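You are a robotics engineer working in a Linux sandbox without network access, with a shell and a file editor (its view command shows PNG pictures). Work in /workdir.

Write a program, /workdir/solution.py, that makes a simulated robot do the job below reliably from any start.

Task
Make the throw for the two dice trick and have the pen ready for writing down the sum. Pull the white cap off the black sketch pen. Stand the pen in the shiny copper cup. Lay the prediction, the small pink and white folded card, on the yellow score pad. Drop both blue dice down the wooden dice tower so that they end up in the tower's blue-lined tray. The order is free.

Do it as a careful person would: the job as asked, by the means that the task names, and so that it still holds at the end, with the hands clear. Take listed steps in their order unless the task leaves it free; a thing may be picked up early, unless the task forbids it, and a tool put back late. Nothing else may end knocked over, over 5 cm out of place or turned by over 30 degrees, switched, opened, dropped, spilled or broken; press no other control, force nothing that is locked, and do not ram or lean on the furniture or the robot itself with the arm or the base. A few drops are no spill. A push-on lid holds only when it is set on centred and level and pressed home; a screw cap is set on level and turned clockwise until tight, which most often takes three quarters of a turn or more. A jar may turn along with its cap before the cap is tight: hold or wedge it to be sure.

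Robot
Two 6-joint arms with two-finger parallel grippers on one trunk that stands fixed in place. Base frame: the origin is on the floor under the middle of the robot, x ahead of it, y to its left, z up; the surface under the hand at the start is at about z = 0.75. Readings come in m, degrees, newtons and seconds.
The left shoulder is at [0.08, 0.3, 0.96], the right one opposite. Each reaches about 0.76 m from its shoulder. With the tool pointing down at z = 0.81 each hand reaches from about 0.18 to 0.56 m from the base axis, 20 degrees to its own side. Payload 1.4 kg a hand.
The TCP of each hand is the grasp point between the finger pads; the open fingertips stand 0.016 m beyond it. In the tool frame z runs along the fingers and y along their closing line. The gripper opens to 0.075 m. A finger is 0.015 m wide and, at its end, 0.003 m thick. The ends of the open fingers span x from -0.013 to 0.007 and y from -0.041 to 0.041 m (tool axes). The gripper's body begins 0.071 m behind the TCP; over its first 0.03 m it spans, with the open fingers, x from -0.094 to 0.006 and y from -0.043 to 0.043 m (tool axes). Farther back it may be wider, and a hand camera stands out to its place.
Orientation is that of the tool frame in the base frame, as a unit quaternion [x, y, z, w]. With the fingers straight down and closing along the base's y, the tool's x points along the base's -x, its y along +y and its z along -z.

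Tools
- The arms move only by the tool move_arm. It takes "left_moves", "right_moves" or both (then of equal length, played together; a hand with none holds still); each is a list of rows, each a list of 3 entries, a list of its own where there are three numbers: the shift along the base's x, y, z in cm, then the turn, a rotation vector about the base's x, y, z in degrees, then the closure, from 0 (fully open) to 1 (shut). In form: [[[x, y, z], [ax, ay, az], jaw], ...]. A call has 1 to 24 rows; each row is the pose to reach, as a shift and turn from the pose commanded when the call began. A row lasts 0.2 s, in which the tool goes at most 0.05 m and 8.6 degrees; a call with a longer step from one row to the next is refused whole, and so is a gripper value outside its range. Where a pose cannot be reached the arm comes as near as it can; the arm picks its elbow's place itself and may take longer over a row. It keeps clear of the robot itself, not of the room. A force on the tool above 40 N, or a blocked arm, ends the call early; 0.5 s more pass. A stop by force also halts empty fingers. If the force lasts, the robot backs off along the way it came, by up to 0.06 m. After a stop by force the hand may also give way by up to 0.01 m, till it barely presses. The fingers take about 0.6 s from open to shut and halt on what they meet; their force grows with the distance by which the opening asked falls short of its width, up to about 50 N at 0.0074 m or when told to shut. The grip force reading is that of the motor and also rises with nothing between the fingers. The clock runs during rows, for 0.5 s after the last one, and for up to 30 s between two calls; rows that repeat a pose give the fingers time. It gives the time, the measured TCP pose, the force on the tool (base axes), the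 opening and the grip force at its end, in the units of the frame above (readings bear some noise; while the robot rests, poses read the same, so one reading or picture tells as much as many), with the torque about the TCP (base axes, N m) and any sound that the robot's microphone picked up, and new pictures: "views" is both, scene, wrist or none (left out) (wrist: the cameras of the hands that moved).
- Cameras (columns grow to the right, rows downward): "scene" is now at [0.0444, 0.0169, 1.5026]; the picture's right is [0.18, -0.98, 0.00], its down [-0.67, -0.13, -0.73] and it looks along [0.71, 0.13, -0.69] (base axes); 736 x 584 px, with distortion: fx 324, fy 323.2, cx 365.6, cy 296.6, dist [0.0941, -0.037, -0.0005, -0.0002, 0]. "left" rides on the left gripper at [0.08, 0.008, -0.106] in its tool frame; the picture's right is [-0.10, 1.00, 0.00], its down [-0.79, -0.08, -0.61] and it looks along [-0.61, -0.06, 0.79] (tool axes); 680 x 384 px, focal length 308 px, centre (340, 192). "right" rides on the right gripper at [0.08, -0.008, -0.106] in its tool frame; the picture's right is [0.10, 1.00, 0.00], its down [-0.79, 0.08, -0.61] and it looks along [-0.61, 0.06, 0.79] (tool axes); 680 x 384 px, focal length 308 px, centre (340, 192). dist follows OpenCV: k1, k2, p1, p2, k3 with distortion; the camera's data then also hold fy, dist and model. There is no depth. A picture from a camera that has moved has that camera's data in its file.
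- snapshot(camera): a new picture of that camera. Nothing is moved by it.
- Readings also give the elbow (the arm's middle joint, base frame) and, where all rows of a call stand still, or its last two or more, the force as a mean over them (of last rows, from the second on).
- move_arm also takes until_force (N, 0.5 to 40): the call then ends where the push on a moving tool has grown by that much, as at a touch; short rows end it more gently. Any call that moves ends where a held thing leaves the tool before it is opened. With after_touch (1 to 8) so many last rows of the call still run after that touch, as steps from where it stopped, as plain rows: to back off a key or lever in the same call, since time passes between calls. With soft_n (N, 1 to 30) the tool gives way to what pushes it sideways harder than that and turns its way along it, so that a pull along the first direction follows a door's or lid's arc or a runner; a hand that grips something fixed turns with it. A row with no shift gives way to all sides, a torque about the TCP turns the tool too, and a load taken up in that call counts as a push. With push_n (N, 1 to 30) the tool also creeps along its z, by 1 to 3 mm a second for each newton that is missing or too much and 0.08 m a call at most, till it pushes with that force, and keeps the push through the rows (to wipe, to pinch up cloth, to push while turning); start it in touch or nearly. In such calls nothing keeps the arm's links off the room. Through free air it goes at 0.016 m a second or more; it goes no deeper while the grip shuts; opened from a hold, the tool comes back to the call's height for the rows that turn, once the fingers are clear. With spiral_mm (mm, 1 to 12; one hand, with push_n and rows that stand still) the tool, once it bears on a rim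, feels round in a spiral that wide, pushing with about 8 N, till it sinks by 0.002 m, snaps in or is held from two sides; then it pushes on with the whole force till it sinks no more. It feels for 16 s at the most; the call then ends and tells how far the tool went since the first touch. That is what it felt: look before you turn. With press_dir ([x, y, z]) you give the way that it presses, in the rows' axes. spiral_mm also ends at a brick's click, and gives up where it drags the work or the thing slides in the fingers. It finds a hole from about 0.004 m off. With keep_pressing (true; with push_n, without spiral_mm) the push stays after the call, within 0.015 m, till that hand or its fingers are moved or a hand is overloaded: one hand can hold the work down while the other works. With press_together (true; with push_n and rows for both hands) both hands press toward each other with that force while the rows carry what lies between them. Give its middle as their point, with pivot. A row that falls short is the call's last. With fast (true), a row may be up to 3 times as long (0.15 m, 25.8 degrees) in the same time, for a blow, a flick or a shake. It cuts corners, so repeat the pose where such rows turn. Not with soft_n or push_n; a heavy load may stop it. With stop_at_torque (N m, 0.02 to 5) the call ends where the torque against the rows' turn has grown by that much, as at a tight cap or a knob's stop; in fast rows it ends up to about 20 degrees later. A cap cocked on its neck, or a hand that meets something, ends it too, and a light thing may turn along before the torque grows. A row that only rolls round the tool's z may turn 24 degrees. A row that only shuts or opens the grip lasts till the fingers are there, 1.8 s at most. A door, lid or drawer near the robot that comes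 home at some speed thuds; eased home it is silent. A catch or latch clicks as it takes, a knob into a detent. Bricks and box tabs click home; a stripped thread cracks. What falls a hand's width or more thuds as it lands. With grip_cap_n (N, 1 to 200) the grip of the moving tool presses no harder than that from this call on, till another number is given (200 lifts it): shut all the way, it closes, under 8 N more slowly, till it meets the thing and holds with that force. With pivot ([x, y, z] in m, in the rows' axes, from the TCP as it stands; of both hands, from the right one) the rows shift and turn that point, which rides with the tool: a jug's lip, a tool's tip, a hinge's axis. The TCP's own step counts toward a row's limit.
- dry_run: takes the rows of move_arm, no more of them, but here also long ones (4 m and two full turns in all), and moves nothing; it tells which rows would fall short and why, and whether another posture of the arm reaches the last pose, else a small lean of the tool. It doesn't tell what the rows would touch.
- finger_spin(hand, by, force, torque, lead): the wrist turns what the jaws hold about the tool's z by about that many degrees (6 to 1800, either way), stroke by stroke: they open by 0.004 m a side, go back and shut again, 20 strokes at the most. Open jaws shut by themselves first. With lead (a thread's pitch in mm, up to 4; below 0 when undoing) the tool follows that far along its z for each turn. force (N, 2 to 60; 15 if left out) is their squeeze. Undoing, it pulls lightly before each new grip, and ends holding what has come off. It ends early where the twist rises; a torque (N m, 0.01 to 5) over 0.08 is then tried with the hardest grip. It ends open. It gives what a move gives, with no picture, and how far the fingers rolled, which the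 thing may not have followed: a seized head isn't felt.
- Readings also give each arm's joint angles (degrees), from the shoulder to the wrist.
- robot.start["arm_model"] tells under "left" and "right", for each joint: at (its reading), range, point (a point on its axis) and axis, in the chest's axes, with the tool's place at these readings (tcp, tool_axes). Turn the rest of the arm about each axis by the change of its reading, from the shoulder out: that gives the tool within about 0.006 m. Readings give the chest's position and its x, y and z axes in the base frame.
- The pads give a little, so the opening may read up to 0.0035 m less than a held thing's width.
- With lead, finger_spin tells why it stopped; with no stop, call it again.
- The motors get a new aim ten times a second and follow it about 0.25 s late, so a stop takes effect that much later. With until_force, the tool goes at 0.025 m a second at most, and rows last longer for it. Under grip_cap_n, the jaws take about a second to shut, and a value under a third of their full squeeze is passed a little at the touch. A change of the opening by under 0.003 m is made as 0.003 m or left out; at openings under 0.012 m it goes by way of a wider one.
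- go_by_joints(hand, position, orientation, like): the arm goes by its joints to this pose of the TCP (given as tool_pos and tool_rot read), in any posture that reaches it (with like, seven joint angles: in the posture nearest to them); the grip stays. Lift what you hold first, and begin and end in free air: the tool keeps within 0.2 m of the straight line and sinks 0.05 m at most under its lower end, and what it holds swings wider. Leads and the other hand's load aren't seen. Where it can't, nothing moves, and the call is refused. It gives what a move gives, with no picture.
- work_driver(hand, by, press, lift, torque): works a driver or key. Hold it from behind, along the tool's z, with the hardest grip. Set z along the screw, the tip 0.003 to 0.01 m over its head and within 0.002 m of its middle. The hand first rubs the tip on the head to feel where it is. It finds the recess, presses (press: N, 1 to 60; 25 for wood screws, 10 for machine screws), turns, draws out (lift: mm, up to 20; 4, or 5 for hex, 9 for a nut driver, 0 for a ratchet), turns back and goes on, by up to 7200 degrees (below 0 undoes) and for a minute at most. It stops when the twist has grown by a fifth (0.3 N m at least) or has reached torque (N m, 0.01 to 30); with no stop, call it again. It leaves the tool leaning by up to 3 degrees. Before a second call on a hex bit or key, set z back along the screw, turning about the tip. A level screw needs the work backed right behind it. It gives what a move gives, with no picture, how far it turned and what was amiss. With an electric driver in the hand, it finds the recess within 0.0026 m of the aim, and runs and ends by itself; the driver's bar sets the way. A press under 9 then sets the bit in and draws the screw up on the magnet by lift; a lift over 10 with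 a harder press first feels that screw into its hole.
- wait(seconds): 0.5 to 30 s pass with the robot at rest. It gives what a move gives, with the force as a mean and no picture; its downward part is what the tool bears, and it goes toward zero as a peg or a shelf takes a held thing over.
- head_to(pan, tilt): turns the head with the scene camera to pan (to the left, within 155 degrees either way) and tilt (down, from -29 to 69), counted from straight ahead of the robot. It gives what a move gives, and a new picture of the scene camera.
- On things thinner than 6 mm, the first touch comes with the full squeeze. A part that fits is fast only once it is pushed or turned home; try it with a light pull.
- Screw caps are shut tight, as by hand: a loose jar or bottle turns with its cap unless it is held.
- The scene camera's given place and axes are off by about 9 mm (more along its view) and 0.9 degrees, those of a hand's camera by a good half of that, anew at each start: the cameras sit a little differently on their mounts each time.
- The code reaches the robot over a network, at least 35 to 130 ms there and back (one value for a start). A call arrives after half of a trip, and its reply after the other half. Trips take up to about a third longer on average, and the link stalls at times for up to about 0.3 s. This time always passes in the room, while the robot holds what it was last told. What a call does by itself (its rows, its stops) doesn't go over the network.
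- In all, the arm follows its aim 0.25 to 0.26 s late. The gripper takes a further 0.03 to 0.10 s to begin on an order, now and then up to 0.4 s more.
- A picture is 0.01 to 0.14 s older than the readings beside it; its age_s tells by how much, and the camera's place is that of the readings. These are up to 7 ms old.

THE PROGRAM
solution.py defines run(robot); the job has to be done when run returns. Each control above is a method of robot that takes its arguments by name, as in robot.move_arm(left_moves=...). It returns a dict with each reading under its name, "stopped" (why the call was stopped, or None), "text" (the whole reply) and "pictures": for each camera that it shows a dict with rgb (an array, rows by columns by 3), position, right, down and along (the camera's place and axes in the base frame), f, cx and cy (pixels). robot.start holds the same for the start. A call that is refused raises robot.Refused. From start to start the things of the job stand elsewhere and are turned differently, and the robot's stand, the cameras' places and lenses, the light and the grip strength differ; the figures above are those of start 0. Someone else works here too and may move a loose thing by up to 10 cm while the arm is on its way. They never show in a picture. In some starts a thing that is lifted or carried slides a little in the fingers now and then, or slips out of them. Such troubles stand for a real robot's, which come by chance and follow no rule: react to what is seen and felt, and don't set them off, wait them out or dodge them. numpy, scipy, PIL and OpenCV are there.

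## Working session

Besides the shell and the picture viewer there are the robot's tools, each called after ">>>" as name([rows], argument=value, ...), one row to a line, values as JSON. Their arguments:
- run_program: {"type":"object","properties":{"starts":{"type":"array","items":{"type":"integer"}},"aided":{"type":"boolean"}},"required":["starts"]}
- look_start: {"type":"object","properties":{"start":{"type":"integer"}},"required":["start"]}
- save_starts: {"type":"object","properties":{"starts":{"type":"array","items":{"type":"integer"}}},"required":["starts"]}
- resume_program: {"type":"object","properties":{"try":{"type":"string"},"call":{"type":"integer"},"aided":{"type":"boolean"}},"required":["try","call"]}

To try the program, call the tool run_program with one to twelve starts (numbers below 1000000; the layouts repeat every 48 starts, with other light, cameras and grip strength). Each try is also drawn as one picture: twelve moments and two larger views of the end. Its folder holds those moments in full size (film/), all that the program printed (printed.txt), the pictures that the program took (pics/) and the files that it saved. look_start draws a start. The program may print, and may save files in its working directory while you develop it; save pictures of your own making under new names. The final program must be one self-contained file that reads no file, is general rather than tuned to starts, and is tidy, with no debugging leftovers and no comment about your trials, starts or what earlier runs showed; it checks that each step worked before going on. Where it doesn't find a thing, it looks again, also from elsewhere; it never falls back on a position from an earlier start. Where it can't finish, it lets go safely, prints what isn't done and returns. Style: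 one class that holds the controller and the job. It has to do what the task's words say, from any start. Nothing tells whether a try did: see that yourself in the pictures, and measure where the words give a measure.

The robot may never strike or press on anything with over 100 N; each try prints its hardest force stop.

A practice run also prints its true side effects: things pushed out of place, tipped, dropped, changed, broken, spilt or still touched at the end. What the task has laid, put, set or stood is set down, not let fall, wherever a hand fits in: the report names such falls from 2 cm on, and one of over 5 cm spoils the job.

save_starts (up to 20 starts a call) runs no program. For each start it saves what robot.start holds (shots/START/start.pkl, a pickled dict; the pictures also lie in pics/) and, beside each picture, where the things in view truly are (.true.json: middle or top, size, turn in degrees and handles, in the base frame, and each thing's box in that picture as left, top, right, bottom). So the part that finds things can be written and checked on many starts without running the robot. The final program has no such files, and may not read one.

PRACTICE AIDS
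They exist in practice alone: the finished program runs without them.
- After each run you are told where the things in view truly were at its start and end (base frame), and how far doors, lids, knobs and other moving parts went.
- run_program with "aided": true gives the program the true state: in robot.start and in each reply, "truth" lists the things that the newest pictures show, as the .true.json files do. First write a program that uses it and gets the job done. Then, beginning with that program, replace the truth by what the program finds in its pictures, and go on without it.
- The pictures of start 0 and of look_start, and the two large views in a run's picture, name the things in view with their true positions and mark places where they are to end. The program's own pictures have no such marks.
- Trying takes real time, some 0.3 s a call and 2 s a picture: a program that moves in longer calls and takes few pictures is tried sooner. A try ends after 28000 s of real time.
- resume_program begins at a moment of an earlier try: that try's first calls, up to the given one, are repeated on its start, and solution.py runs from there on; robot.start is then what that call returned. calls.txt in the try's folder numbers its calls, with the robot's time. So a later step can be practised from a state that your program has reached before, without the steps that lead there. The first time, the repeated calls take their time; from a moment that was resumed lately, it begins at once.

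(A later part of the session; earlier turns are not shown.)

>>> run_program(starts=[35,36,37,38,39,40,41,42,43,44], aided=false)

```text
start 35: the program ran to its end; ended at 485 s after 186 calls; force stops 0; side effects: none; picture: runs/050_start35/film.png
truly, at the start (base frame, m): black sketch pen middle [0.345, 0.094, 0.755], turned -85.0 degrees; folded card middle [0.498, 0.217, 0.75], turned 8.0 degrees; score pad middle [0.616, 0.15, 0.754], turned 153.0 degrees; blue die middle [0.456, 0.039, 0.759], turned -22.0 degrees; dice tower middle [0.607, -0.296, 0.865], turned -171.0 degrees; blue die middle [0.566, 0.008, 0.759], turned -157.0 degrees; conjuring cup middle [0.32, 0.293, 0.79], turned 74.0 degrees; folded card leaf middle [0.499, 0.21, 0.764], turned to 0.3 degrees (shut -50.0, open 120.0); pen cap middle [0.34, 0.151, 0.755], turned -85.0 degrees; paper drawer middle [0.429, -0.55, 0.643], slid to 0.0 (shut 0.0, open 0.3); dice drawer middle [0.429, 0.55, 0.643], slid to 0.0 (shut 0.0, open 0.3); white die middle [0.535, 0.645, 0.758], turned -40.0 degrees; card box tongue middle [0.794, -0.236, 0.769], turned to -7.0 degrees (shut 0.0, open 95.0); card box flap middle [0.793, -0.235, 0.758], turned to 37.0 degrees (shut 0.0, open 90.0); card box middle [0.824, -0.277, 0.76], turned -144.0 degrees
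truly, at the end (base frame, m): black sketch pen middle [0.32, 0.296, 0.818], turned 120.0 degrees; folded card middle [0.623, 0.174, 0.758], turned -6.0 degrees; score pad middle [0.616, 0.15, 0.754], turned 153.0 degrees; blue die middle [0.602, -0.208, 0.765], turned -76.0 degrees; dice tower middle [0.607, -0.296, 0.865], turned -172.0 degrees; blue die middle [0.631, -0.243, 0.765], turned 30.0 degrees; dice tray middle [0.345, 0.735, 0.769], turned -88.0 degrees; conjuring cup middle [0.32, 0.293, 0.79], turned 74.0 degrees; paper drawer middle [0.429, -0.55, 0.643], slid to 0.0 (shut 0.0, open 0.3); dice drawer middle [0.429, 0.55, 0.643], slid to 0.0 (shut 0.0, open 0.3); white die middle [0.5, 0.7, 0.758], turned -78.0 degrees; coin middle [0.46, -0.8, 0.751], turned -90.0 degrees; coin middle [0.485, -0.772, 0.751], turned -10.0 degrees; white die middle [0.535, 0.645, 0.758], turned -40.0 degrees
truly, parts that move: folded card leaf turns from -50 (shut) to 120 (open) degrees: 0.3 at the start, 0.3 to 5 on the way, 0.7 at the end; paper drawer slides from 0 (shut) to 300 (open) mm: 0 at the start, 0 to 0 on the way, 0 at the end; dice drawer slides from 0 (shut) to 300 (open) mm: 0 at the start, 0 to 0 on the way, 0 at the end; card box tongue turns from 0 (shut) to 95 (open) degrees: -7 at the start, -7 to -7 on the way, -7 at the end; card box flap turns from 0 (shut) to 90 (open) degrees: 37 at the start, 37 to 37 on the way, 37 at the end; dice cage turns from 0 (shut) to 180 (open) degrees: 0 at the start, 0 to 0 on the way, 0 at the end; number nine tile turns from 0 (shut) to 118 (open) degrees: -0 at the start, -0 to -0 on the way, -0 at the end; number eight tile turns from 0 (shut) to 118 (open) degrees: -0 at the start, -0 to -0 on the way, -0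 at the end
Done: both dice down the tower, into its tray
Done: the card on the pad
Done: the cap off the pen and the pen in the cup

start 36: the program ran to its end; ended at 578 s after 217 calls; force stops 0; side effects: none; picture: runs/050_start36/film.png
truly, at the start (base frame, m): black sketch pen middle [0.445, 0.144, 0.755], turned -85.0 degrees; copper cup top [0.567, 0.345, 0.754], turned 157.0 degrees; score pad middle [0.735, 0.12, 0.754], turned -56.0 degrees; blue die middle [0.502, -0.001, 0.759], turned 161.0 degrees; dice tower middle [0.683, -0.184, 0.865], turned -144.0 degrees; blue die middle [0.689, -0.015, 0.759], turned 23.0 degrees; pen cap middle [0.44, 0.201, 0.755], turned -85.0 degrees; folded card leaf middle [0.495, 0.195, 0.764], turned to 0.3 degrees (shut -50.0, open 120.0); conjuring cup middle [0.567, 0.345, 0.79], turned 157.0 degrees; paper drawer middle [0.529, -0.5, 0.643], slid to 0.0 (shut 0.0, open 0.3); dice drawer middle [0.529, 0.6, 0.643], slid to 0.0 (shut 0.0, open 0.3)
truly, at the end (base frame, m): black sketch pen middle [0.558, 0.369, 0.816], turned 118.0 degrees; copper cup top [0.567, 0.345, 0.754], turned 157.0 degrees; folded card middle [0.728, 0.105, 0.758], turned 161.0 degrees; score pad middle [0.735, 0.12, 0.754], turned -56.0 degrees; blue die middle [0.642, -0.127, 0.765], turned -85.0 degrees; dice tower middle [0.683, -0.184, 0.865], turned -144.0 degrees; blue die middle [0.611, -0.093, 0.765], turned -33.0 degrees; dice tray middle [0.445, 0.785, 0.769], turned -88.0 degrees
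truly, parts that move: folded card leaf turns from -50 (shut) to 120 (open) degrees: 0.3 at the start, 0 to 5.2 on the way, 0.4 at the end; paper drawer slides from 0 (shut) to 300 (open) mm: 0 at the start, 0 to 0 on the way, 0 at the end; dice drawer slides from 0 (shut) to 300 (open) mm: 0 at the start, 0 to 0 on the way, 0 at the end; card box tongue turns from 0 (shut) to 95 (open) degrees: -7 at the start, -7 to -7 on the way, -7 at the end; card box flap turns from 0 (shut) to 90 (open) degrees: 37 at the start, 37 to 37 on the way, 37 at the end; card box right tab turns from 90 (shut) to 95 (open) degrees: 80 at the start, 80 to 80 on the way, 80 at the end; number nine tile turns from 0 (shut) to 118 (open) degrees: -0 at the start, -0 to -0 on the way, -0 at the end
Done: both dice down the tower, into its tray
Done: the card on the pad
Done: the cap off the pen and the pen in the cup

start 37: the program ran to its end; ended at 573 s after 217 calls; force stops 0; side effects: none; picture: runs/050_start37/film.png
truly, at the start (base frame, m): black sketch pen middle [0.395, 0.094, 0.755], turned -85.0 degrees; copper cup top [0.479, 0.148, 0.754], turned -42.0 degrees; folded card middle [0.442, 0.294, 0.75], turned 18.0 degrees; score pad middle [0.628, 0.188, 0.754], turned 7.0 degrees; blue die middle [0.483, -0.094, 0.759], turned 15.0 degrees; dice tower middle [0.58, -0.285, 0.865], turned 11.0 degrees; blue die middle [0.662, -0.079, 0.759], turned -71.0 degrees; folded card leaf middle [0.444, 0.286, 0.764], turned to 0.3 degrees (shut -50.0, open 120.0); pen cap middle [0.39, 0.151, 0.755], turned -85.0 degrees; conjuring cup middle [0.479, 0.148, 0.79], turned -42.0 degrees; paper drawer middle [0.479, -0.55, 0.643], slid to 0.0 (shut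 0.0, open 0.3); dice drawer middle [0.479, 0.55, 0.643], slid to 0.0 (shut 0.0, open 0.3); white die middle [0.585, 0.645, 0.758], turned -40.0 degrees; card box right tab middle [0.824, -0.256, 0.76], turned to 80.0 degrees (shut 90.0, open 95.0)
truly, at the end (base frame, m): black sketch pen middle [0.48, 0.15, 0.818], turned -138.0 degrees; score pad middle [0.628, 0.188, 0.754], turned 7.0 degrees; dice tower middle [0.58, -0.285, 0.865], turned 11.0 degrees; blue die middle [0.617, -0.384, 0.765], turned -97.0 degrees; dice tray middle [0.395, 0.735, 0.769], turned -88.0 degrees
truly, parts that move: folded card leaf turns from -50 (shut) to 120 (open) degrees: 0.3 at the start, 0.3 to 2.5 on the way, 0.9 at the end; paper drawer slides from 0 (shut) to 300 (open) mm: 0 at the start, 0 to 0 on the way, 0 at the end; dice drawer slides from 0 (shut) to 300 (open) mm: 0 at the start, 0 to 0 on the way, 0 at the end; card box right tab turns from 90 (shut) to 95 (open) degrees: 80 at the start, 80 to 80 on the way, 80 at the end; card box flap turns from 0 (shut) to 90 (open) degrees: 37 at the start, 37 to 37 on the way, 37 at the end; card box tongue turns from 0 (shut) to 95 (open) degrees: -7 at the start, -7 to -7 on the way, -7 at the end; dice cage turns from 0 (shut) to 180 (open) degrees: 0 at the start, 0 to 0 on the way, 0 at the end
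Done: both dice down the tower, into its tray
Done: the card on the pad
Done: the cap off the pen and the pen in the cup

start 38: the program ran to its end; ended at 452 s after 177 calls; force stops 0; side effects: none; picture: runs/050_start38/film.png
truly, at the start (base frame, m): black sketch pen middle [0.395, 0.044, 0.755], turned -85.0 degrees; copper cup top [0.457, 0.301, 0.754], turned 172.0 degrees; folded card middle [0.445, 0.164, 0.75], turned -114.0 degrees; score pad middle [0.559, 0.046, 0.754], turned -8.0 degrees; blue die middle [0.439, -0.026, 0.759], turned -73.0 degrees; dice tower middle [0.653, -0.367, 0.865], turned 165.0 degrees; blue die middle [0.658, -0.109, 0.759], turned 166.0 degrees; conjuring cup middle [0.457, 0.301, 0.79], turned 172.0 degrees; folded card leaf middle [0.438, 0.167, 0.764], turned to 0.3 degrees (shut -50.0, open 120.0); pen cap middle [0.39, 0.101, 0.755], turned -85.0 degrees; dice drawer middle [0.479, 0.5, 0.643], slid to 0.0 (shut 0.0, open 0.3); white die middle [0.585, 0.595, 0.758], turned -40.0 degrees; dice tray middle [0.395, 0.685, 0.769], turned -88.0 degrees; white die middle [0.615, 0.65, 0.758], turned -110.0 degrees
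truly, at the end (base frame, m): black sketch pen middle [0.457, 0.301, 0.818], turned -100.0 degrees; copper cup top [0.457, 0.301, 0.754], turned 172.0 degrees; folded card middle [0.57, 0.023, 0.758], turned -141.0 degrees; score pad middle [0.559, 0.046, 0.754], turned -8.0 degrees; blue die middle [0.635, -0.319, 0.765], turned -47.0 degrees; dice tower middle [0.653, -0.367, 0.865], turned 165.0 degrees; blue die middle [0.653, -0.292, 0.765], turned -165.0 degrees; dice tray middle [0.395, 0.685, 0.769], turned -88.0 degrees; conjuring cup middle [0.457, 0.301, 0.79], turned 172.0 degrees; white die middle [0.55, 0.65, 0.758], turned -78.0 degrees; dice drawer middle [0.479, 0.5, 0.643], slid to 0.0 (shut 0.0, open 0.3); paper drawer middle [0.479, -0.6, 0.643], slid to 0.0 (shut 0.0, open 0.3)
truly, parts that move: folded card leaf turns from -50 (shut) to 120 (open) degrees: 0.3 at the start, -1.5 to 8.8 on the way, 1.2 at the end; dice drawer slides from 0 (shut) to 300 (open) mm: 0 at the start, 0 to 0 on the way, 0 at the end; card box tongue turns from 0 (shut) to 95 (open) degrees: -7 at the start, -7 to -7 on the way, -7 at the end; card box flap turns from 0 (shut) to 90 (open) degrees: 37 at the start, 37 to 37 on the way, 37 at the end; card box right tab turns from 90 (shut) to 95 (open) degrees: 80 at the start, 80 to 80 on the way, 80 at the end; paper drawer slides from 0 (shut) to 300 (open) mm: 0 at the start, 0 to 0 on the way, 0 at the end; dice cage turns from 0 (shut) to 180 (open) degrees: 0 at the start, 0 to 0 on the way, 0 at the end
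Setback: the card is not where it was seen
Done: both dice down the tower, into its tray
Done: the card on the pad
Done: the cap off the pen and the pen in the cup

start 39: the program ran to its end; ended at 545 s after 208 calls; force stops 0; side effects: none; picture: runs/050_start39/film.png
truly, at the start (base frame, m): black sketch pen middle [0.395, 0.094, 0.755], turned -85.0 degrees; folded card middle [0.455, 0.111, 0.75], turned -135.0 degrees; score pad middle [0.67, 0.206, 0.754], turned 155.0 degrees; blue die middle [0.427, -0.077, 0.759], turned 60.0 degrees; dice tower middle [0.69, -0.258, 0.865], turned 19.0 degrees; blue die middle [0.71, -0.072, 0.759], turned -163.0 degrees; conjuring cup middle [0.44, 0.25, 0.79], turned -147.0 degrees; pen cap middle [0.39, 0.151, 0.755], turned -85.0 degrees; folded card leaf middle [0.45, 0.116, 0.764], turned to 0.3 degrees (shut -50.0, open 120.0); paper drawer middle [0.479, -0.55, 0.643], slid to 0.0 (shut 0.0, open 0.3); dice drawer middle [0.479, 0.55, 0.643], slid to 0.0 (shut 0.0, open 0.3); card box right tab middle [0.824, -0.256, 0.76], turned to 80.0 degrees (shut 90.0, open 95.0)
truly, at the end (base frame, m): black sketch pen middle [0.44, 0.25, 0.818], turned -120.0 degrees; folded card middle [0.669, 0.21, 0.758], turned 146.0 degrees; score pad middle [0.67, 0.206, 0.754], turned 155.0 degrees; blue die middle [0.707, -0.354, 0.765], turned -63.0 degrees; dice tower middle [0.69, -0.258, 0.865], turned 19.0 degrees; blue die middle [0.721, -0.337, 0.765], turned 77.0 degrees; dice tray middle [0.395, 0.735, 0.769], turned -88.0 degrees; conjuring cup middle [0.44, 0.25, 0.79], turned -147.0 degrees; dice drawer middle [0.479, 0.55, 0.643], slid to 0.0 (shut 0.0, open 0.3)
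truly, parts that move: folded card leaf turns from -50 (shut) to 120 (open) degrees: 0.3 at the start, 0.3 to 6.7 on the way, 0.6 at the end; paper drawer slides from 0 (shut) to 300 (open) mm: 0 at the start, 0 to 0 on the way, 0 at the end; dice drawer slides from 0 (shut) to 300 (open) mm: 0 at the start, 0 to 0 on the way, 0 at the end; card box right tab turns from 90 (shut) to 95 (open) degrees: 80 at the start, 80 to 80 on the way, 80 at the end; card box tongue turns from 0 (shut) to 95 (open) degrees: -7 at the start, -7 to -7 on the way, -7 at the end; card box flap turns from 0 (shut) to 90 (open) degrees: 37 at the start, 37 to 37 on the way, 37 at the end; dice cage turns from 0 (shut) to 180 (open) degrees: 0 at the start, 0 to 0 on the way, 0 at the end; number nine tile turns from 0 (shut) to 118 (open) degrees: -0 at the start, -0 to -0 on the way, -0 at the end
Done: both dice down the tower, into its tray
Done: the card on the pad
Done: the cap off the pen and the pen in the cup

start 40: the program ran to its end; ended at 580 s after 216 calls; force stops 0; side effects: none; picture: runs/050_start40/film.png
truly, at the start (base frame, m): black sketch pen middle [0.395, 0.144, 0.755], turned -85.0 degrees; copper cup top [0.398, 0.401, 0.754], turned -172.0 degrees; folded card middle [0.487, 0.377, 0.75], turned 147.0 degrees; score pad middle [0.596, 0.295, 0.754], turned 169.0 degrees; blue die middle [0.461, 0.081, 0.759], turned -44.0 degrees; dice tower middle [0.503, -0.132, 0.865], turned -104.0 degrees; blue die middle [0.692, -0.029, 0.759], turned -155.0 degrees; conjuring cup middle [0.398, 0.401, 0.79], turned -172.0 degrees; pen cap middle [0.39, 0.201, 0.755], turned -85.0 degrees; folded card leaf middle [0.491, 0.383, 0.764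], turned to 0.3 degrees (shut -50.0, open 120.0); paper drawer middle [0.479, -0.5, 0.643], slid to 0.0 (shut 0.0, open 0.3); dice drawer middle [0.479, 0.6, 0.643], slid to 0.0 (shut 0.0, open 0.3)
truly, at the end (base frame, m): black sketch pen middle [0.399, 0.401, 0.818], turned 121.0 degrees; copper cup top [0.398, 0.401, 0.754], turned -172.0 degrees; folded card middle [0.606, 0.293, 0.758], turned -155.0 degrees; score pad middle [0.596, 0.295, 0.754], turned 169.0 degrees; blue die middle [0.424, -0.084, 0.765], turned 12.0 degrees; dice tower middle [0.503, -0.132, 0.865], turned -104.0 degrees; blue die middle [0.386, -0.139, 0.765], turned 94.0 degrees; conjuring cup middle [0.398, 0.401, 0.79], turned -172.0 degrees; dice tray middle [0.395, 0.785, 0.769], turned -88.0 degrees; paper drawer middle [0.479, -0.5, 0.643], slid to 0.0 (shut 0.0, open 0.3); coin middle [0.51, -0.75, 0.751], turned -90.0 degrees
truly, parts that move: folded card leaf turns from -50 (shut) to 120 (open) degrees: 0.3 at the start, -0.1 to 3.4 on the way, 0.6 at the end; paper drawer slides from 0 (shut) to 300 (open) mm: 0 at the start, 0 to 0 on the way, 0 at the end; dice drawer slides from 0 (shut) to 300 (open) mm: 0 at the start, 0 to 0 on the way, 0 at the end; card box tongue turns from 0 (shut) to 95 (open) degrees: -7 at the start, -7 to -7 on the way, -7 at the end; card box flap turns from 0 (shut) to 90 (open) degrees: 37 at the start, 37 to 37 on the way, 37 at the end; number nine tile turns from 0 (shut) to 118 (open) degrees: -0 at the start, -0 to -0 on the way, -0 at the end; number eight tile turns from 0 (shut) to 118 (open) degrees: -0 at the start, -0 to -0 on the way, -0 at the end; card box right tab turns from 90 (shut) to 95 (open) degrees: 80 at the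 start, 80 to 80 on the way, 80 at the end
Setback: the card is not where it was seen
Done: both dice down the tower, into its tray
Done: the card on the pad
Done: the cap off the pen and the pen in the cup

start 41: the program ran to its end; ended at 528 s after 198 calls; force stops 0; side effects: none; picture: runs/050_start41/film.png
truly, at the start (base frame, m): black sketch pen middle [0.395, 0.044, 0.755], turned -85.0 degrees; copper cup top [0.307, 0.188, 0.754], turned 171.0 degrees; folded card middle [0.503, 0.219, 0.75], turned -61.0 degrees; score pad middle [0.663, 0.146, 0.754], turned 68.0 degrees; blue die middle [0.4, -0.147, 0.759], turned 169.0 degrees; dice tower middle [0.631, -0.338, 0.865], turned 46.0 degrees; blue die middle [0.557, -0.028, 0.759], turned 174.0 degrees; conjuring cup middle [0.307, 0.188, 0.79], turned 171.0 degrees; folded card leaf middle [0.497, 0.216, 0.764], turned to 0.3 degrees (shut -50.0, open 120.0); pen cap middle [0.39, 0.101, 0.755], turned -85.0 degrees; dice drawer middle [0.479, 0.5, 0.643], slid to 0.0 (shut 0.0, open 0.3); white die middle [0.585, 0.595, 0.758], turned -40.0 degrees; paper drawer middle [0.479, -0.6, 0.643], slid to 0.0 (shut 0.0, open 0.3); white die middle [0.55, 0.65, 0.758], turned -78.0 degrees; dice tray middle [0.395, 0.685, 0.769], turned -88.0 degrees; white die middle [0.615, 0.65, 0.758], turned -110.0 degrees
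truly, at the end (base frame, m): black sketch pen middle [0.305, 0.213, 0.815], turned 97.0 degrees; copper cup top [0.307, 0.188, 0.754], turned 171.0 degrees; folded card middle [0.673, 0.159, 0.758], turned -3.0 degrees; score pad middle [0.663, 0.146, 0.754], turned 68.0 degrees; dice tower middle [0.631, -0.338, 0.865], turned 46.0 degrees; dice tray middle [0.395, 0.685, 0.769], turned -88.0 degrees; conjuring cup middle [0.307, 0.188, 0.79], turned 171.0 degrees; white die middle [0.55, 0.65, 0.758], turned -78.0 degrees; dice drawer middle [0.479, 0.5, 0.643], slid to 0.0 (shut 0.0, open 0.3)
truly, parts that move: folded card leaf turns from -50 (shut) to 120 (open) degrees: 0.3 at the start, 0.3 to 4.3 on the way, 0.6 at the end; dice drawer slides from 0 (shut) to 300 (open) mm: 0 at the start, 0 to 0 on the way, 0 at the end; paper drawer slides from 0 (shut) to 300 (open) mm: 0 at the start, 0 to 0 on the way, 0 at the end; card box tongue turns from 0 (shut) to 95 (open) degrees: -7 at the start, -7 to -7 on the way, -7 at the end; card box flap turns from 0 (shut) to 90 (open) degrees: 37 at the start, 37 to 37 on the way, 37 at the end; dice cage turns from 0 (shut) to 180 (open) degrees: 0 at the start, 0 to 0 on the way, 0 at the end; number nine tile turns from 0 (shut) to 118 (open) degrees: -0 at the start, -0 to -0 on the way, -0 at the end; number eight tile turns from 0 (shut) to 118 (open) degrees: -0 at the start, -0 to -0 on the way, -0 at the end
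Done: both dice down the tower, into its tray
Done: the card on the pad
Done: the cap off the pen and the pen in the cup

start 42: the program ran to its end; ended at 537 s after 196 calls; force stops 0; side effects: none; picture: runs/050_start42/film.png
truly, at the start (base frame, m): black sketch pen middle [0.345, 0.094, 0.755], turned -85.0 degrees; folded card middle [0.413, 0.157, 0.75], turned 16.0 degrees; score pad middle [0.616, 0.238, 0.754], turned 16.0 degrees; blue die middle [0.33, -0.032, 0.759], turned 27.0 degrees; dice tower middle [0.575, -0.265, 0.865], turned 44.0 degrees; blue die middle [0.507, -0.037, 0.759], turned 31.0 degrees; conjuring cup middle [0.474, 0.319, 0.79], turned 97.0 degrees; folded card leaf middle [0.414, 0.15, 0.764], turned to 0.3 degrees (shut -50.0, open 120.0); pen cap middle [0.34, 0.151, 0.755], turned -85.0 degrees; dice drawer middle [0.429, 0.55, 0.643], slid to 0.0 (shut 0.0, open 0.3); paper drawer middle [0.429, -0.55, 0.643], slid to 0.0 (shut 0.0, open 0.3); white die middle [0.535, 0.645, 0.758], turned -40.0 degrees
truly, at the end (base frame, m): black sketch pen middle [0.472, 0.321, 0.818], turned -98.0 degrees; copper cup top [0.474, 0.319, 0.754], turned 97.0 degrees; folded card middle [0.623, 0.241, 0.758], turned 14.0 degrees; score pad middle [0.616, 0.238, 0.754], turned 15.0 degrees; dice tower middle [0.575, -0.265, 0.865], turned 44.0 degrees; dice tray middle [0.345, 0.735, 0.769], turned -88.0 degrees; paper drawer middle [0.429, -0.55, 0.643], slid to 0.0 (shut 0.0, open 0.3); dice drawer middle [0.429, 0.55, 0.643], slid to 0.0 (shut 0.0, open 0.3); white die middle [0.5, 0.7, 0.758], turned -78.0 degrees; coin middle [0.46, -0.8, 0.751], turned -90.0 degrees; coin middle [0.485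, -0.772, 0.751], turned -10.0 degrees; conjuring cup middle [0.474, 0.319, 0.79], turned 97.0 degrees
truly, parts that move: folded card leaf turns from -50 (shut) to 120 (open) degrees: 0.3 at the start, 0.3 to 4.4 on the way, 0.7 at the end; dice drawer slides from 0 (shut) to 300 (open) mm: 0 at the start, 0 to 0 on the way, 0 at the end; paper drawer slides from 0 (shut) to 300 (open) mm: 0 at the start, 0 to 0 on the way, 0 at the end; card box tongue turns from 0 (shut) to 95 (open) degrees: -7 at the start, -7 to -7 on the way, -7 at the end; card box flap turns from 0 (shut) to 90 (open) degrees: 37 at the start, 37 to 37 on the way, 37 at the end; dice cage turns from 0 (shut) to 180 (open) degrees: 0 at the start, 0 to 0 on the way, 0 at the end; card box right tab turns from 90 (shut) to 95 (open) degrees: 80 at the start, 80 to 80 on the way, 80 at the end
Done: both dice down the tower, into its tray
Done: the card on the pad
Done: the cap off the pen and the pen in the cup

start 43: the program ran to its end; ended at 590 s after 226 calls; force stops 0; side effects: none; picture: runs/050_start43/film.png
truly, at the start (base frame, m): black sketch pen middle [0.445, 0.094, 0.755], turned -85.0 degrees; copper cup top [0.371, 0.329, 0.754], turned -34.0 degrees; folded card middle [0.52, 0.287, 0.75], turned -180.0 degrees; score pad middle [0.731, 0.052, 0.754], turned -65.0 degrees; blue die middle [0.561, 0.094, 0.759], turned -168.0 degrees; dice tower middle [0.659, -0.218, 0.865], turned -164.0 degrees; blue die middle [0.602, 0.032, 0.759], turned -147.0 degrees; conjuring cup middle [0.371, 0.329, 0.79], turned -34.0 degrees; folded card leaf middle [0.52, 0.294, 0.764], turned to 0.3 degrees (shut -50.0, open 120.0); pen cap middle [0.44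, 0.151, 0.755], turned -85.0 degrees; paper drawer middle [0.529, -0.55, 0.643], slid to 0.0 (shut 0.0, open 0.3); dice drawer middle [0.529, 0.55, 0.643], slid to 0.0 (shut 0.0, open 0.3); white die middle [0.635, 0.645, 0.758], turned -40.0 degrees
truly, at the end (base frame, m): black sketch pen middle [0.372, 0.353, 0.815], turned -98.0 degrees; folded card middle [0.698, 0.043, 0.758], turned 163.0 degrees; score pad middle [0.731, 0.052, 0.754], turned -65.0 degrees; blue die middle [0.643, -0.181, 0.765], turned 105.0 degrees; dice tower middle [0.659, -0.218, 0.865], turned -164.0 degrees; blue die middle [0.655, -0.22, 0.765], turned 66.0 degrees; conjuring cup middle [0.371, 0.329, 0.79], turned -34.0 degrees; dice tray middle [0.445, 0.735, 0.769], turned -88.0 degrees
truly, parts that move: folded card leaf turns from -50 (shut) to 120 (open) degrees: 0.3 at the start, -1.5 to 4 on the way, 0.6 at the end; paper drawer slides from 0 (shut) to 300 (open) mm: 0 at the start, 0 to 0 on the way, 0 at the end; dice drawer slides from 0 (shut) to 300 (open) mm: 0 at the start, 0 to 0 on the way, 0 at the end; card box tongue turns from 0 (shut) to 95 (open) degrees: -7 at the start, -7 to -7 on the way, -7 at the end; card box flap turns from 0 (shut) to 90 (open) degrees: 37 at the start, 37 to 37 on the way, 37 at the end; number nine tile turns from 0 (shut) to 118 (open) degrees: -0 at the start, -0 to -0 on the way, -0 at the end; card box right tab turns from 90 (shut) to 95 (open) degrees: 80 at the start, 80 to 80 on the way, 80 at the end
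Setback: the card has been moved
Done: both dice down the tower, into its tray
Done: the card on the pad
Done: the cap off the pen and the pen in the cup

start 44: the program ran to its end; ended at 494 s after 189 calls; force stops 0; side effects: none; picture: runs/050_start44/film.png
truly, at the start (base frame, m): black sketch pen middle [0.445, 0.044, 0.755], turned -85.0 degrees; copper cup top [0.52, 0.207, 0.754], turned 8.0 degrees; folded card middle [0.572, 0.286, 0.75], turned 18.0 degrees; score pad middle [0.73, 0.111, 0.754], turned -111.0 degrees; blue die middle [0.467, -0.111, 0.759], turned 75.0 degrees; dice tower middle [0.638, -0.314, 0.865], turned 126.0 degrees; blue die middle [0.721, -0.057, 0.759], turned 72.0 degrees; conjuring cup middle [0.52, 0.207, 0.79], turned 8.0 degrees; folded card leaf middle [0.574, 0.279, 0.764], turned to 0.3 degrees (shut -50.0, open 120.0); pen cap middle [0.44, 0.101, 0.755], turned -85.0 degrees; dice drawer middle [0.529, 0.5, 0.643], slid to 0.0 (shut 0.0, open 0.3); white die middle [0.635, 0.595, 0.758], turned -40.0 degrees; dice tray middle [0.445, 0.685, 0.769], turned -88.0 degrees; white die middle [0.6, 0.65, 0.758], turned -78.0 degrees
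truly, at the end (base frame, m): black sketch pen middle [0.523, 0.206, 0.818], turned 99.0 degrees; copper cup top [0.52, 0.207, 0.754], turned 8.0 degrees; folded card middle [0.726, 0.116, 0.758], turned 31.0 degrees; score pad middle [0.73, 0.111, 0.754], turned -111.0 degrees; blue die middle [0.732, -0.269, 0.765], turned -149.0 degrees; dice tower middle [0.638, -0.314, 0.865], turned 126.0 degrees; blue die middle [0.697, -0.281, 0.765], turned 49.0 degrees; dice tray middle [0.445, 0.685, 0.769], turned -88.0 degrees
truly, parts that move: folded card leaf turns from -50 (shut) to 120 (open) degrees: 0.3 at the start, -4.9 to 1.4 on the way, 0.1 at the end; dice drawer slides from 0 (shut) to 300 (open) mm: 0 at the start, 0 to 0 on the way, 0 at the end; card box tongue turns from 0 (shut) to 95 (open) degrees: -7 at the start, -7 to -7 on the way, -7 at the end; paper drawer slides from 0 (shut) to 300 (open) mm: 0 at the start, 0 to 0 on the way, 0 at the end; card box right tab turns from 90 (shut) to 95 (open) degrees: 80 at the start, 80 to 80 on the way, 80 at the end; card box flap turns from 0 (shut) to 90 (open) degrees: 37 at the start, 37 to 37 on the way, 37 at the end
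Done: both dice down the tower, into its tray
Done: the card on the pad
Done: the cap off the pen and the pen in the cup
```

View /workdir/runs/050_start37/film.png

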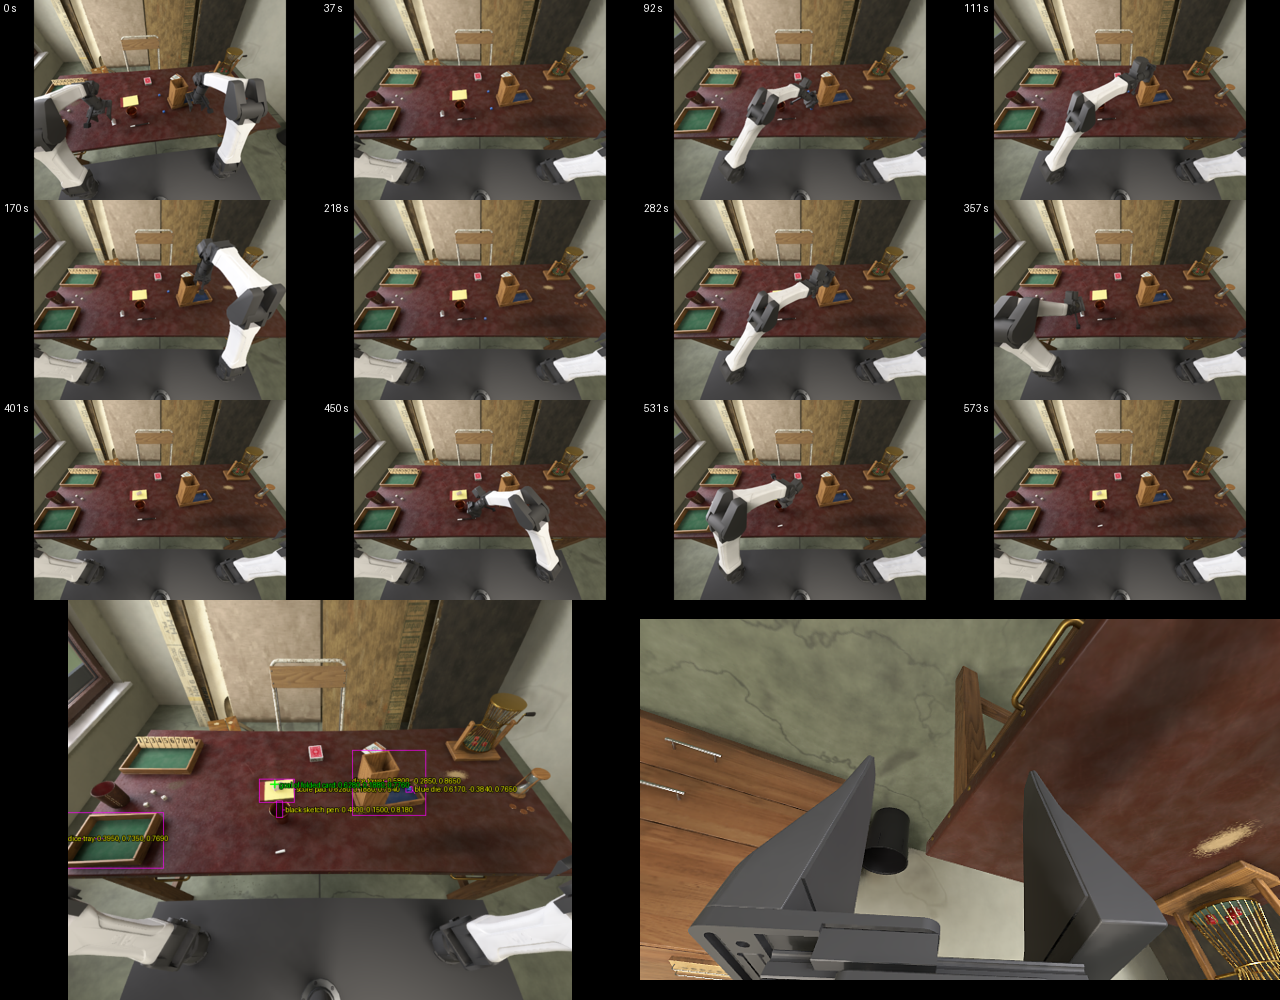

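```bash
cd /workdir; for s in 37 41 42; do ls runs/050_start$s/film | tr '\n' ' '; echo; ls runs/050_start$s/pics | grep png | tail -8 | tr '\n' ' '; echo; done; cat dev/v.py
```

```text
00_0s.png 01_37s.png 02_92s.png 03_111s.png 04_170s.png 05_218s.png 06_282s.png 07_357s.png 08_401s.png 09_450s.png 10_531s.png 11_573s.png 
212_left.png 219_left.png 231_left.png 232_scene.png 236_left.png 237_scene.png 243_scene.png 246_right.png 
00_0s.png 01_37s.png 02_83s.png 03_109s.png 04_147s.png 05_197s.png 06_223s.png 07_292s.png 08_362s.png 09_426s.png 10_487s.png 11_528s.png 
191_left.png 200_left.png 211_left.png 212_scene.png 216_left.png 217_scene.png 222_scene.png 225_right.png 
00_0s.png 01_35s.png 02_76s.png 03_99s.png 04_135s.png 05_189s.png 06_239s.png 07_304s.png 08_383s.png 09_434s.png 10_492s.png 11_537s.png 
185_left.png 194_left.png 206_left.png 207_scene.png 212_left.png 213_scene.png 219_scene.png 222_right.png 
"""usage: v.py run call[:colour[:thing]] ... ; shows pictures with models; importable"""
exec(open('/workdir/dev/load.py').read().split('RUNS=')[0]);exec('def undist'+open('/workdir/dev/load.py').read().split('def undist')[1])
def RUN(run):
    run=os.path.basename(glob.glob(f'/workdir/runs/{run}*')[0]);return LOG(run),pickle.load(open(f'/workdir/runs/{run}/views.pkl','rb'))
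def VIEW(L,V,c,cam=None):
    v=[v for v in V if v['call']==c and cam in(None,v['cam'])][0];p=L[c][2]['pictures'][v['cam']];z=2 if v['cam']=='scene' else 1
    w=make_view(p,z);w.update(v);w['valid']=np.unpackbits(v['valid'])[:w['red'].size].reshape(w['red'].shape).astype(np.float32);w['rgb']=undist(p,z);return w
def things(w):
    return {**w['places'],**{n:chain(w['poses'][h],undo(g)) for h,(n,g) in w['held'].items()}}
def draw(w,col=None,focus=None,models=True,zoom=1):
    im=bgr(w) if not col else cv2.cvtColor((np.clip(colour(w,col),0,1)*255).astype(np.uint8),cv2.COLOR_GRAY2BGR)
    im=cv2.resize(im,None,fx=zoom,fy=zoom,interpolation=cv2.INTER_CUBIC)
    if models:
        cv2.drawContours(im,cv2.findContours(cv2.resize(w['valid'],None,fx=zoom,fy=zoom).astype(np.uint8),cv2.RETR_LIST,cv2.CHAIN_APPROX_SIMPLE)[0],-1,(255,128,0),1)
        for n,p in things(w).items():
            for so in body_of(n,p):
                if ((so-w['at'])@w['axes'][2]).min()>0.01: cv2.polylines(im,[cv2.convexHull(((project(w,so)+.5)*zoom).astype(np.int32))],True,(0,255,0),1)
    if focus or w['cam']=='scene':
        c=project(w,middle_of(focus,things(w)[focus]) if focus else np.array([.5,.05,.78]));im=crop(im,c*zoom,680,384)
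    cv2.putText(im,f"{w['call']} {w['cam']}",(5,15),0,.5,(0,255,255));return im
def tr(r,names):
    return [(t['name'][-8:],t.get('centre'),t.get('yaw'),t.get('tilt'),t.get('now')) for t in r.get('truth',[]) if any(n in t['name'] for n in names)]
if __name__=='__main__':
    L,V=RUN(sys.argv[1]);ims=[]
    for a in sys.argv[2:]:
        a=(a.split(':')+['','',''])[:4];ims.append(draw(VIEW(L,V,int(a[0])),a[1].strip('-'),a[2].replace('_',' '),a[1]!='-',float(a[3] or 1)))
    montage(ims,'view/a.png',2)
```

```bash
cd /workdir; cat > dev/ends.py <<'E'
import sys,glob,cv2,numpy as np
rows=[]
for d in sorted(glob.glob(f'/workdir/runs/{sys.argv[1]}_start*')):
    s=d.split('start')[1]
    if len(sys.argv)>2 and s not in sys.argv[2:]: continue
    f=sorted(glob.glob(d+'/film/11_*.png'))[0];im=cv2.imread(f)
    h,w=im.shape[:2];c=im[int(h*.33):int(h*.66),int(w*.30):int(w*.80)]
    c=cv2.resize(c,None,fx=3.4,fy=3.4,interpolation=cv2.INTER_CUBIC);c=np.clip(255*(c/255.)**.75,0,255).astype(np.uint8)
    cv2.putText(c,s,(5,25),0,.9,(0,255,255),2);rows.append(c)
cv2.imwrite('/workdir/view/ends.png',np.vstack(rows));print(np.vstack(rows).shape)
E
python3 dev/ends.py 050 37 41 42
```

```text
(1347, 1088, 3)
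```

View /workdir/view/ends.png

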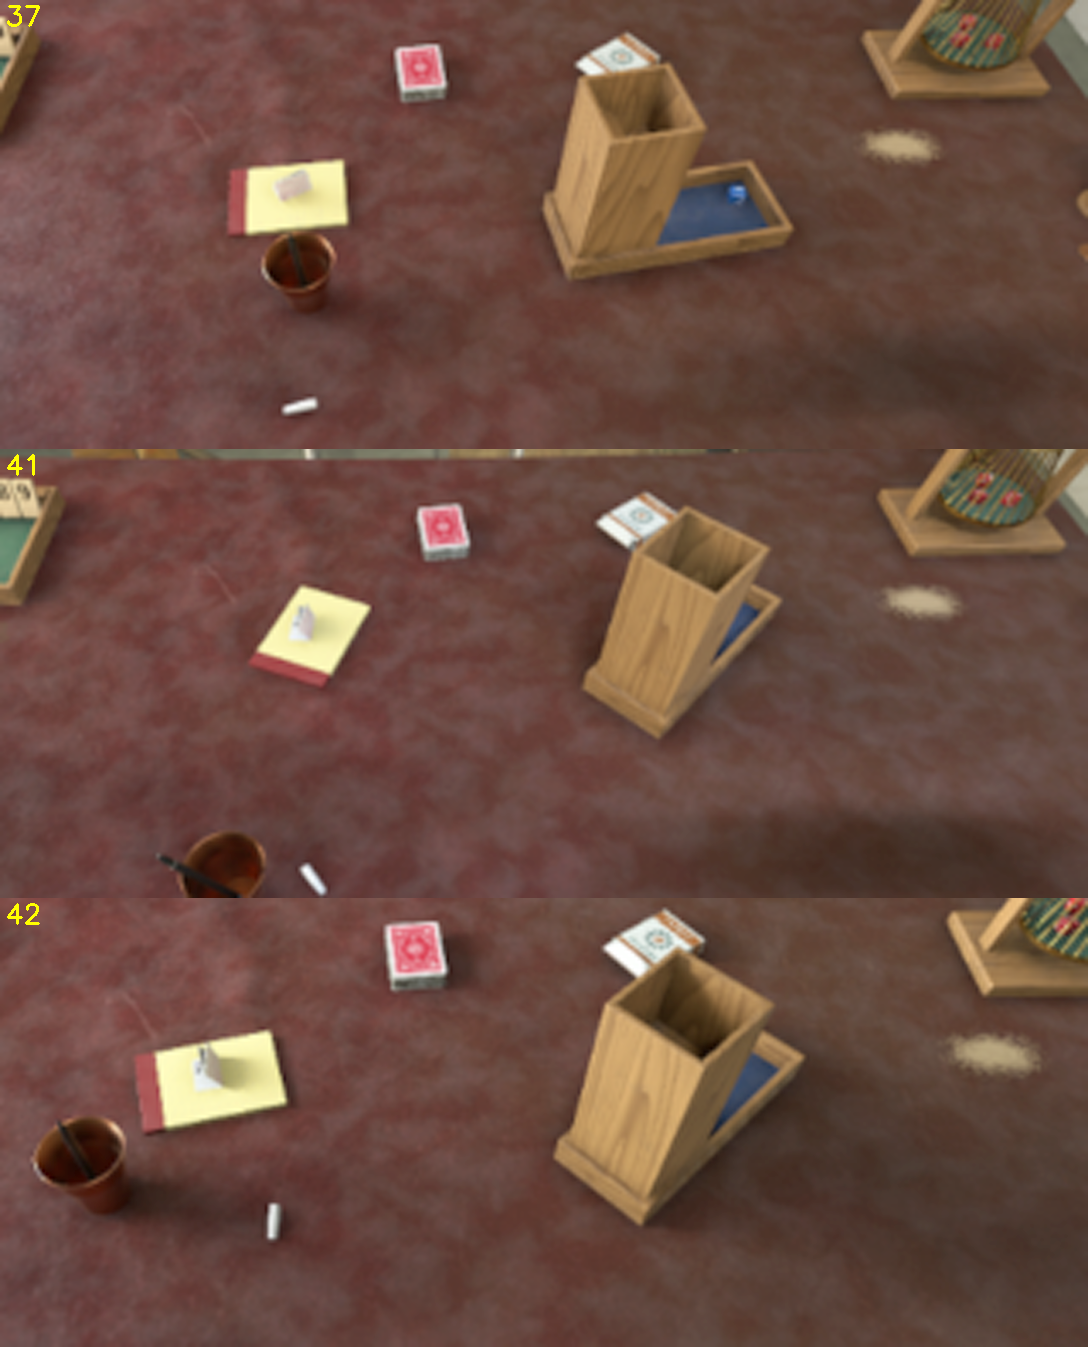

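```bash
cd /workdir; python3 - <<'E'
import cv2,numpy as np
fs=['runs/050_start37/pics/246_right.png','runs/050_start41/pics/225_right.png','runs/050_start42/pics/222_right.png']
cv2.imwrite('view/a.png',np.vstack([cv2.imread(f) for f in fs]))
E
```

```text
(no output)
```

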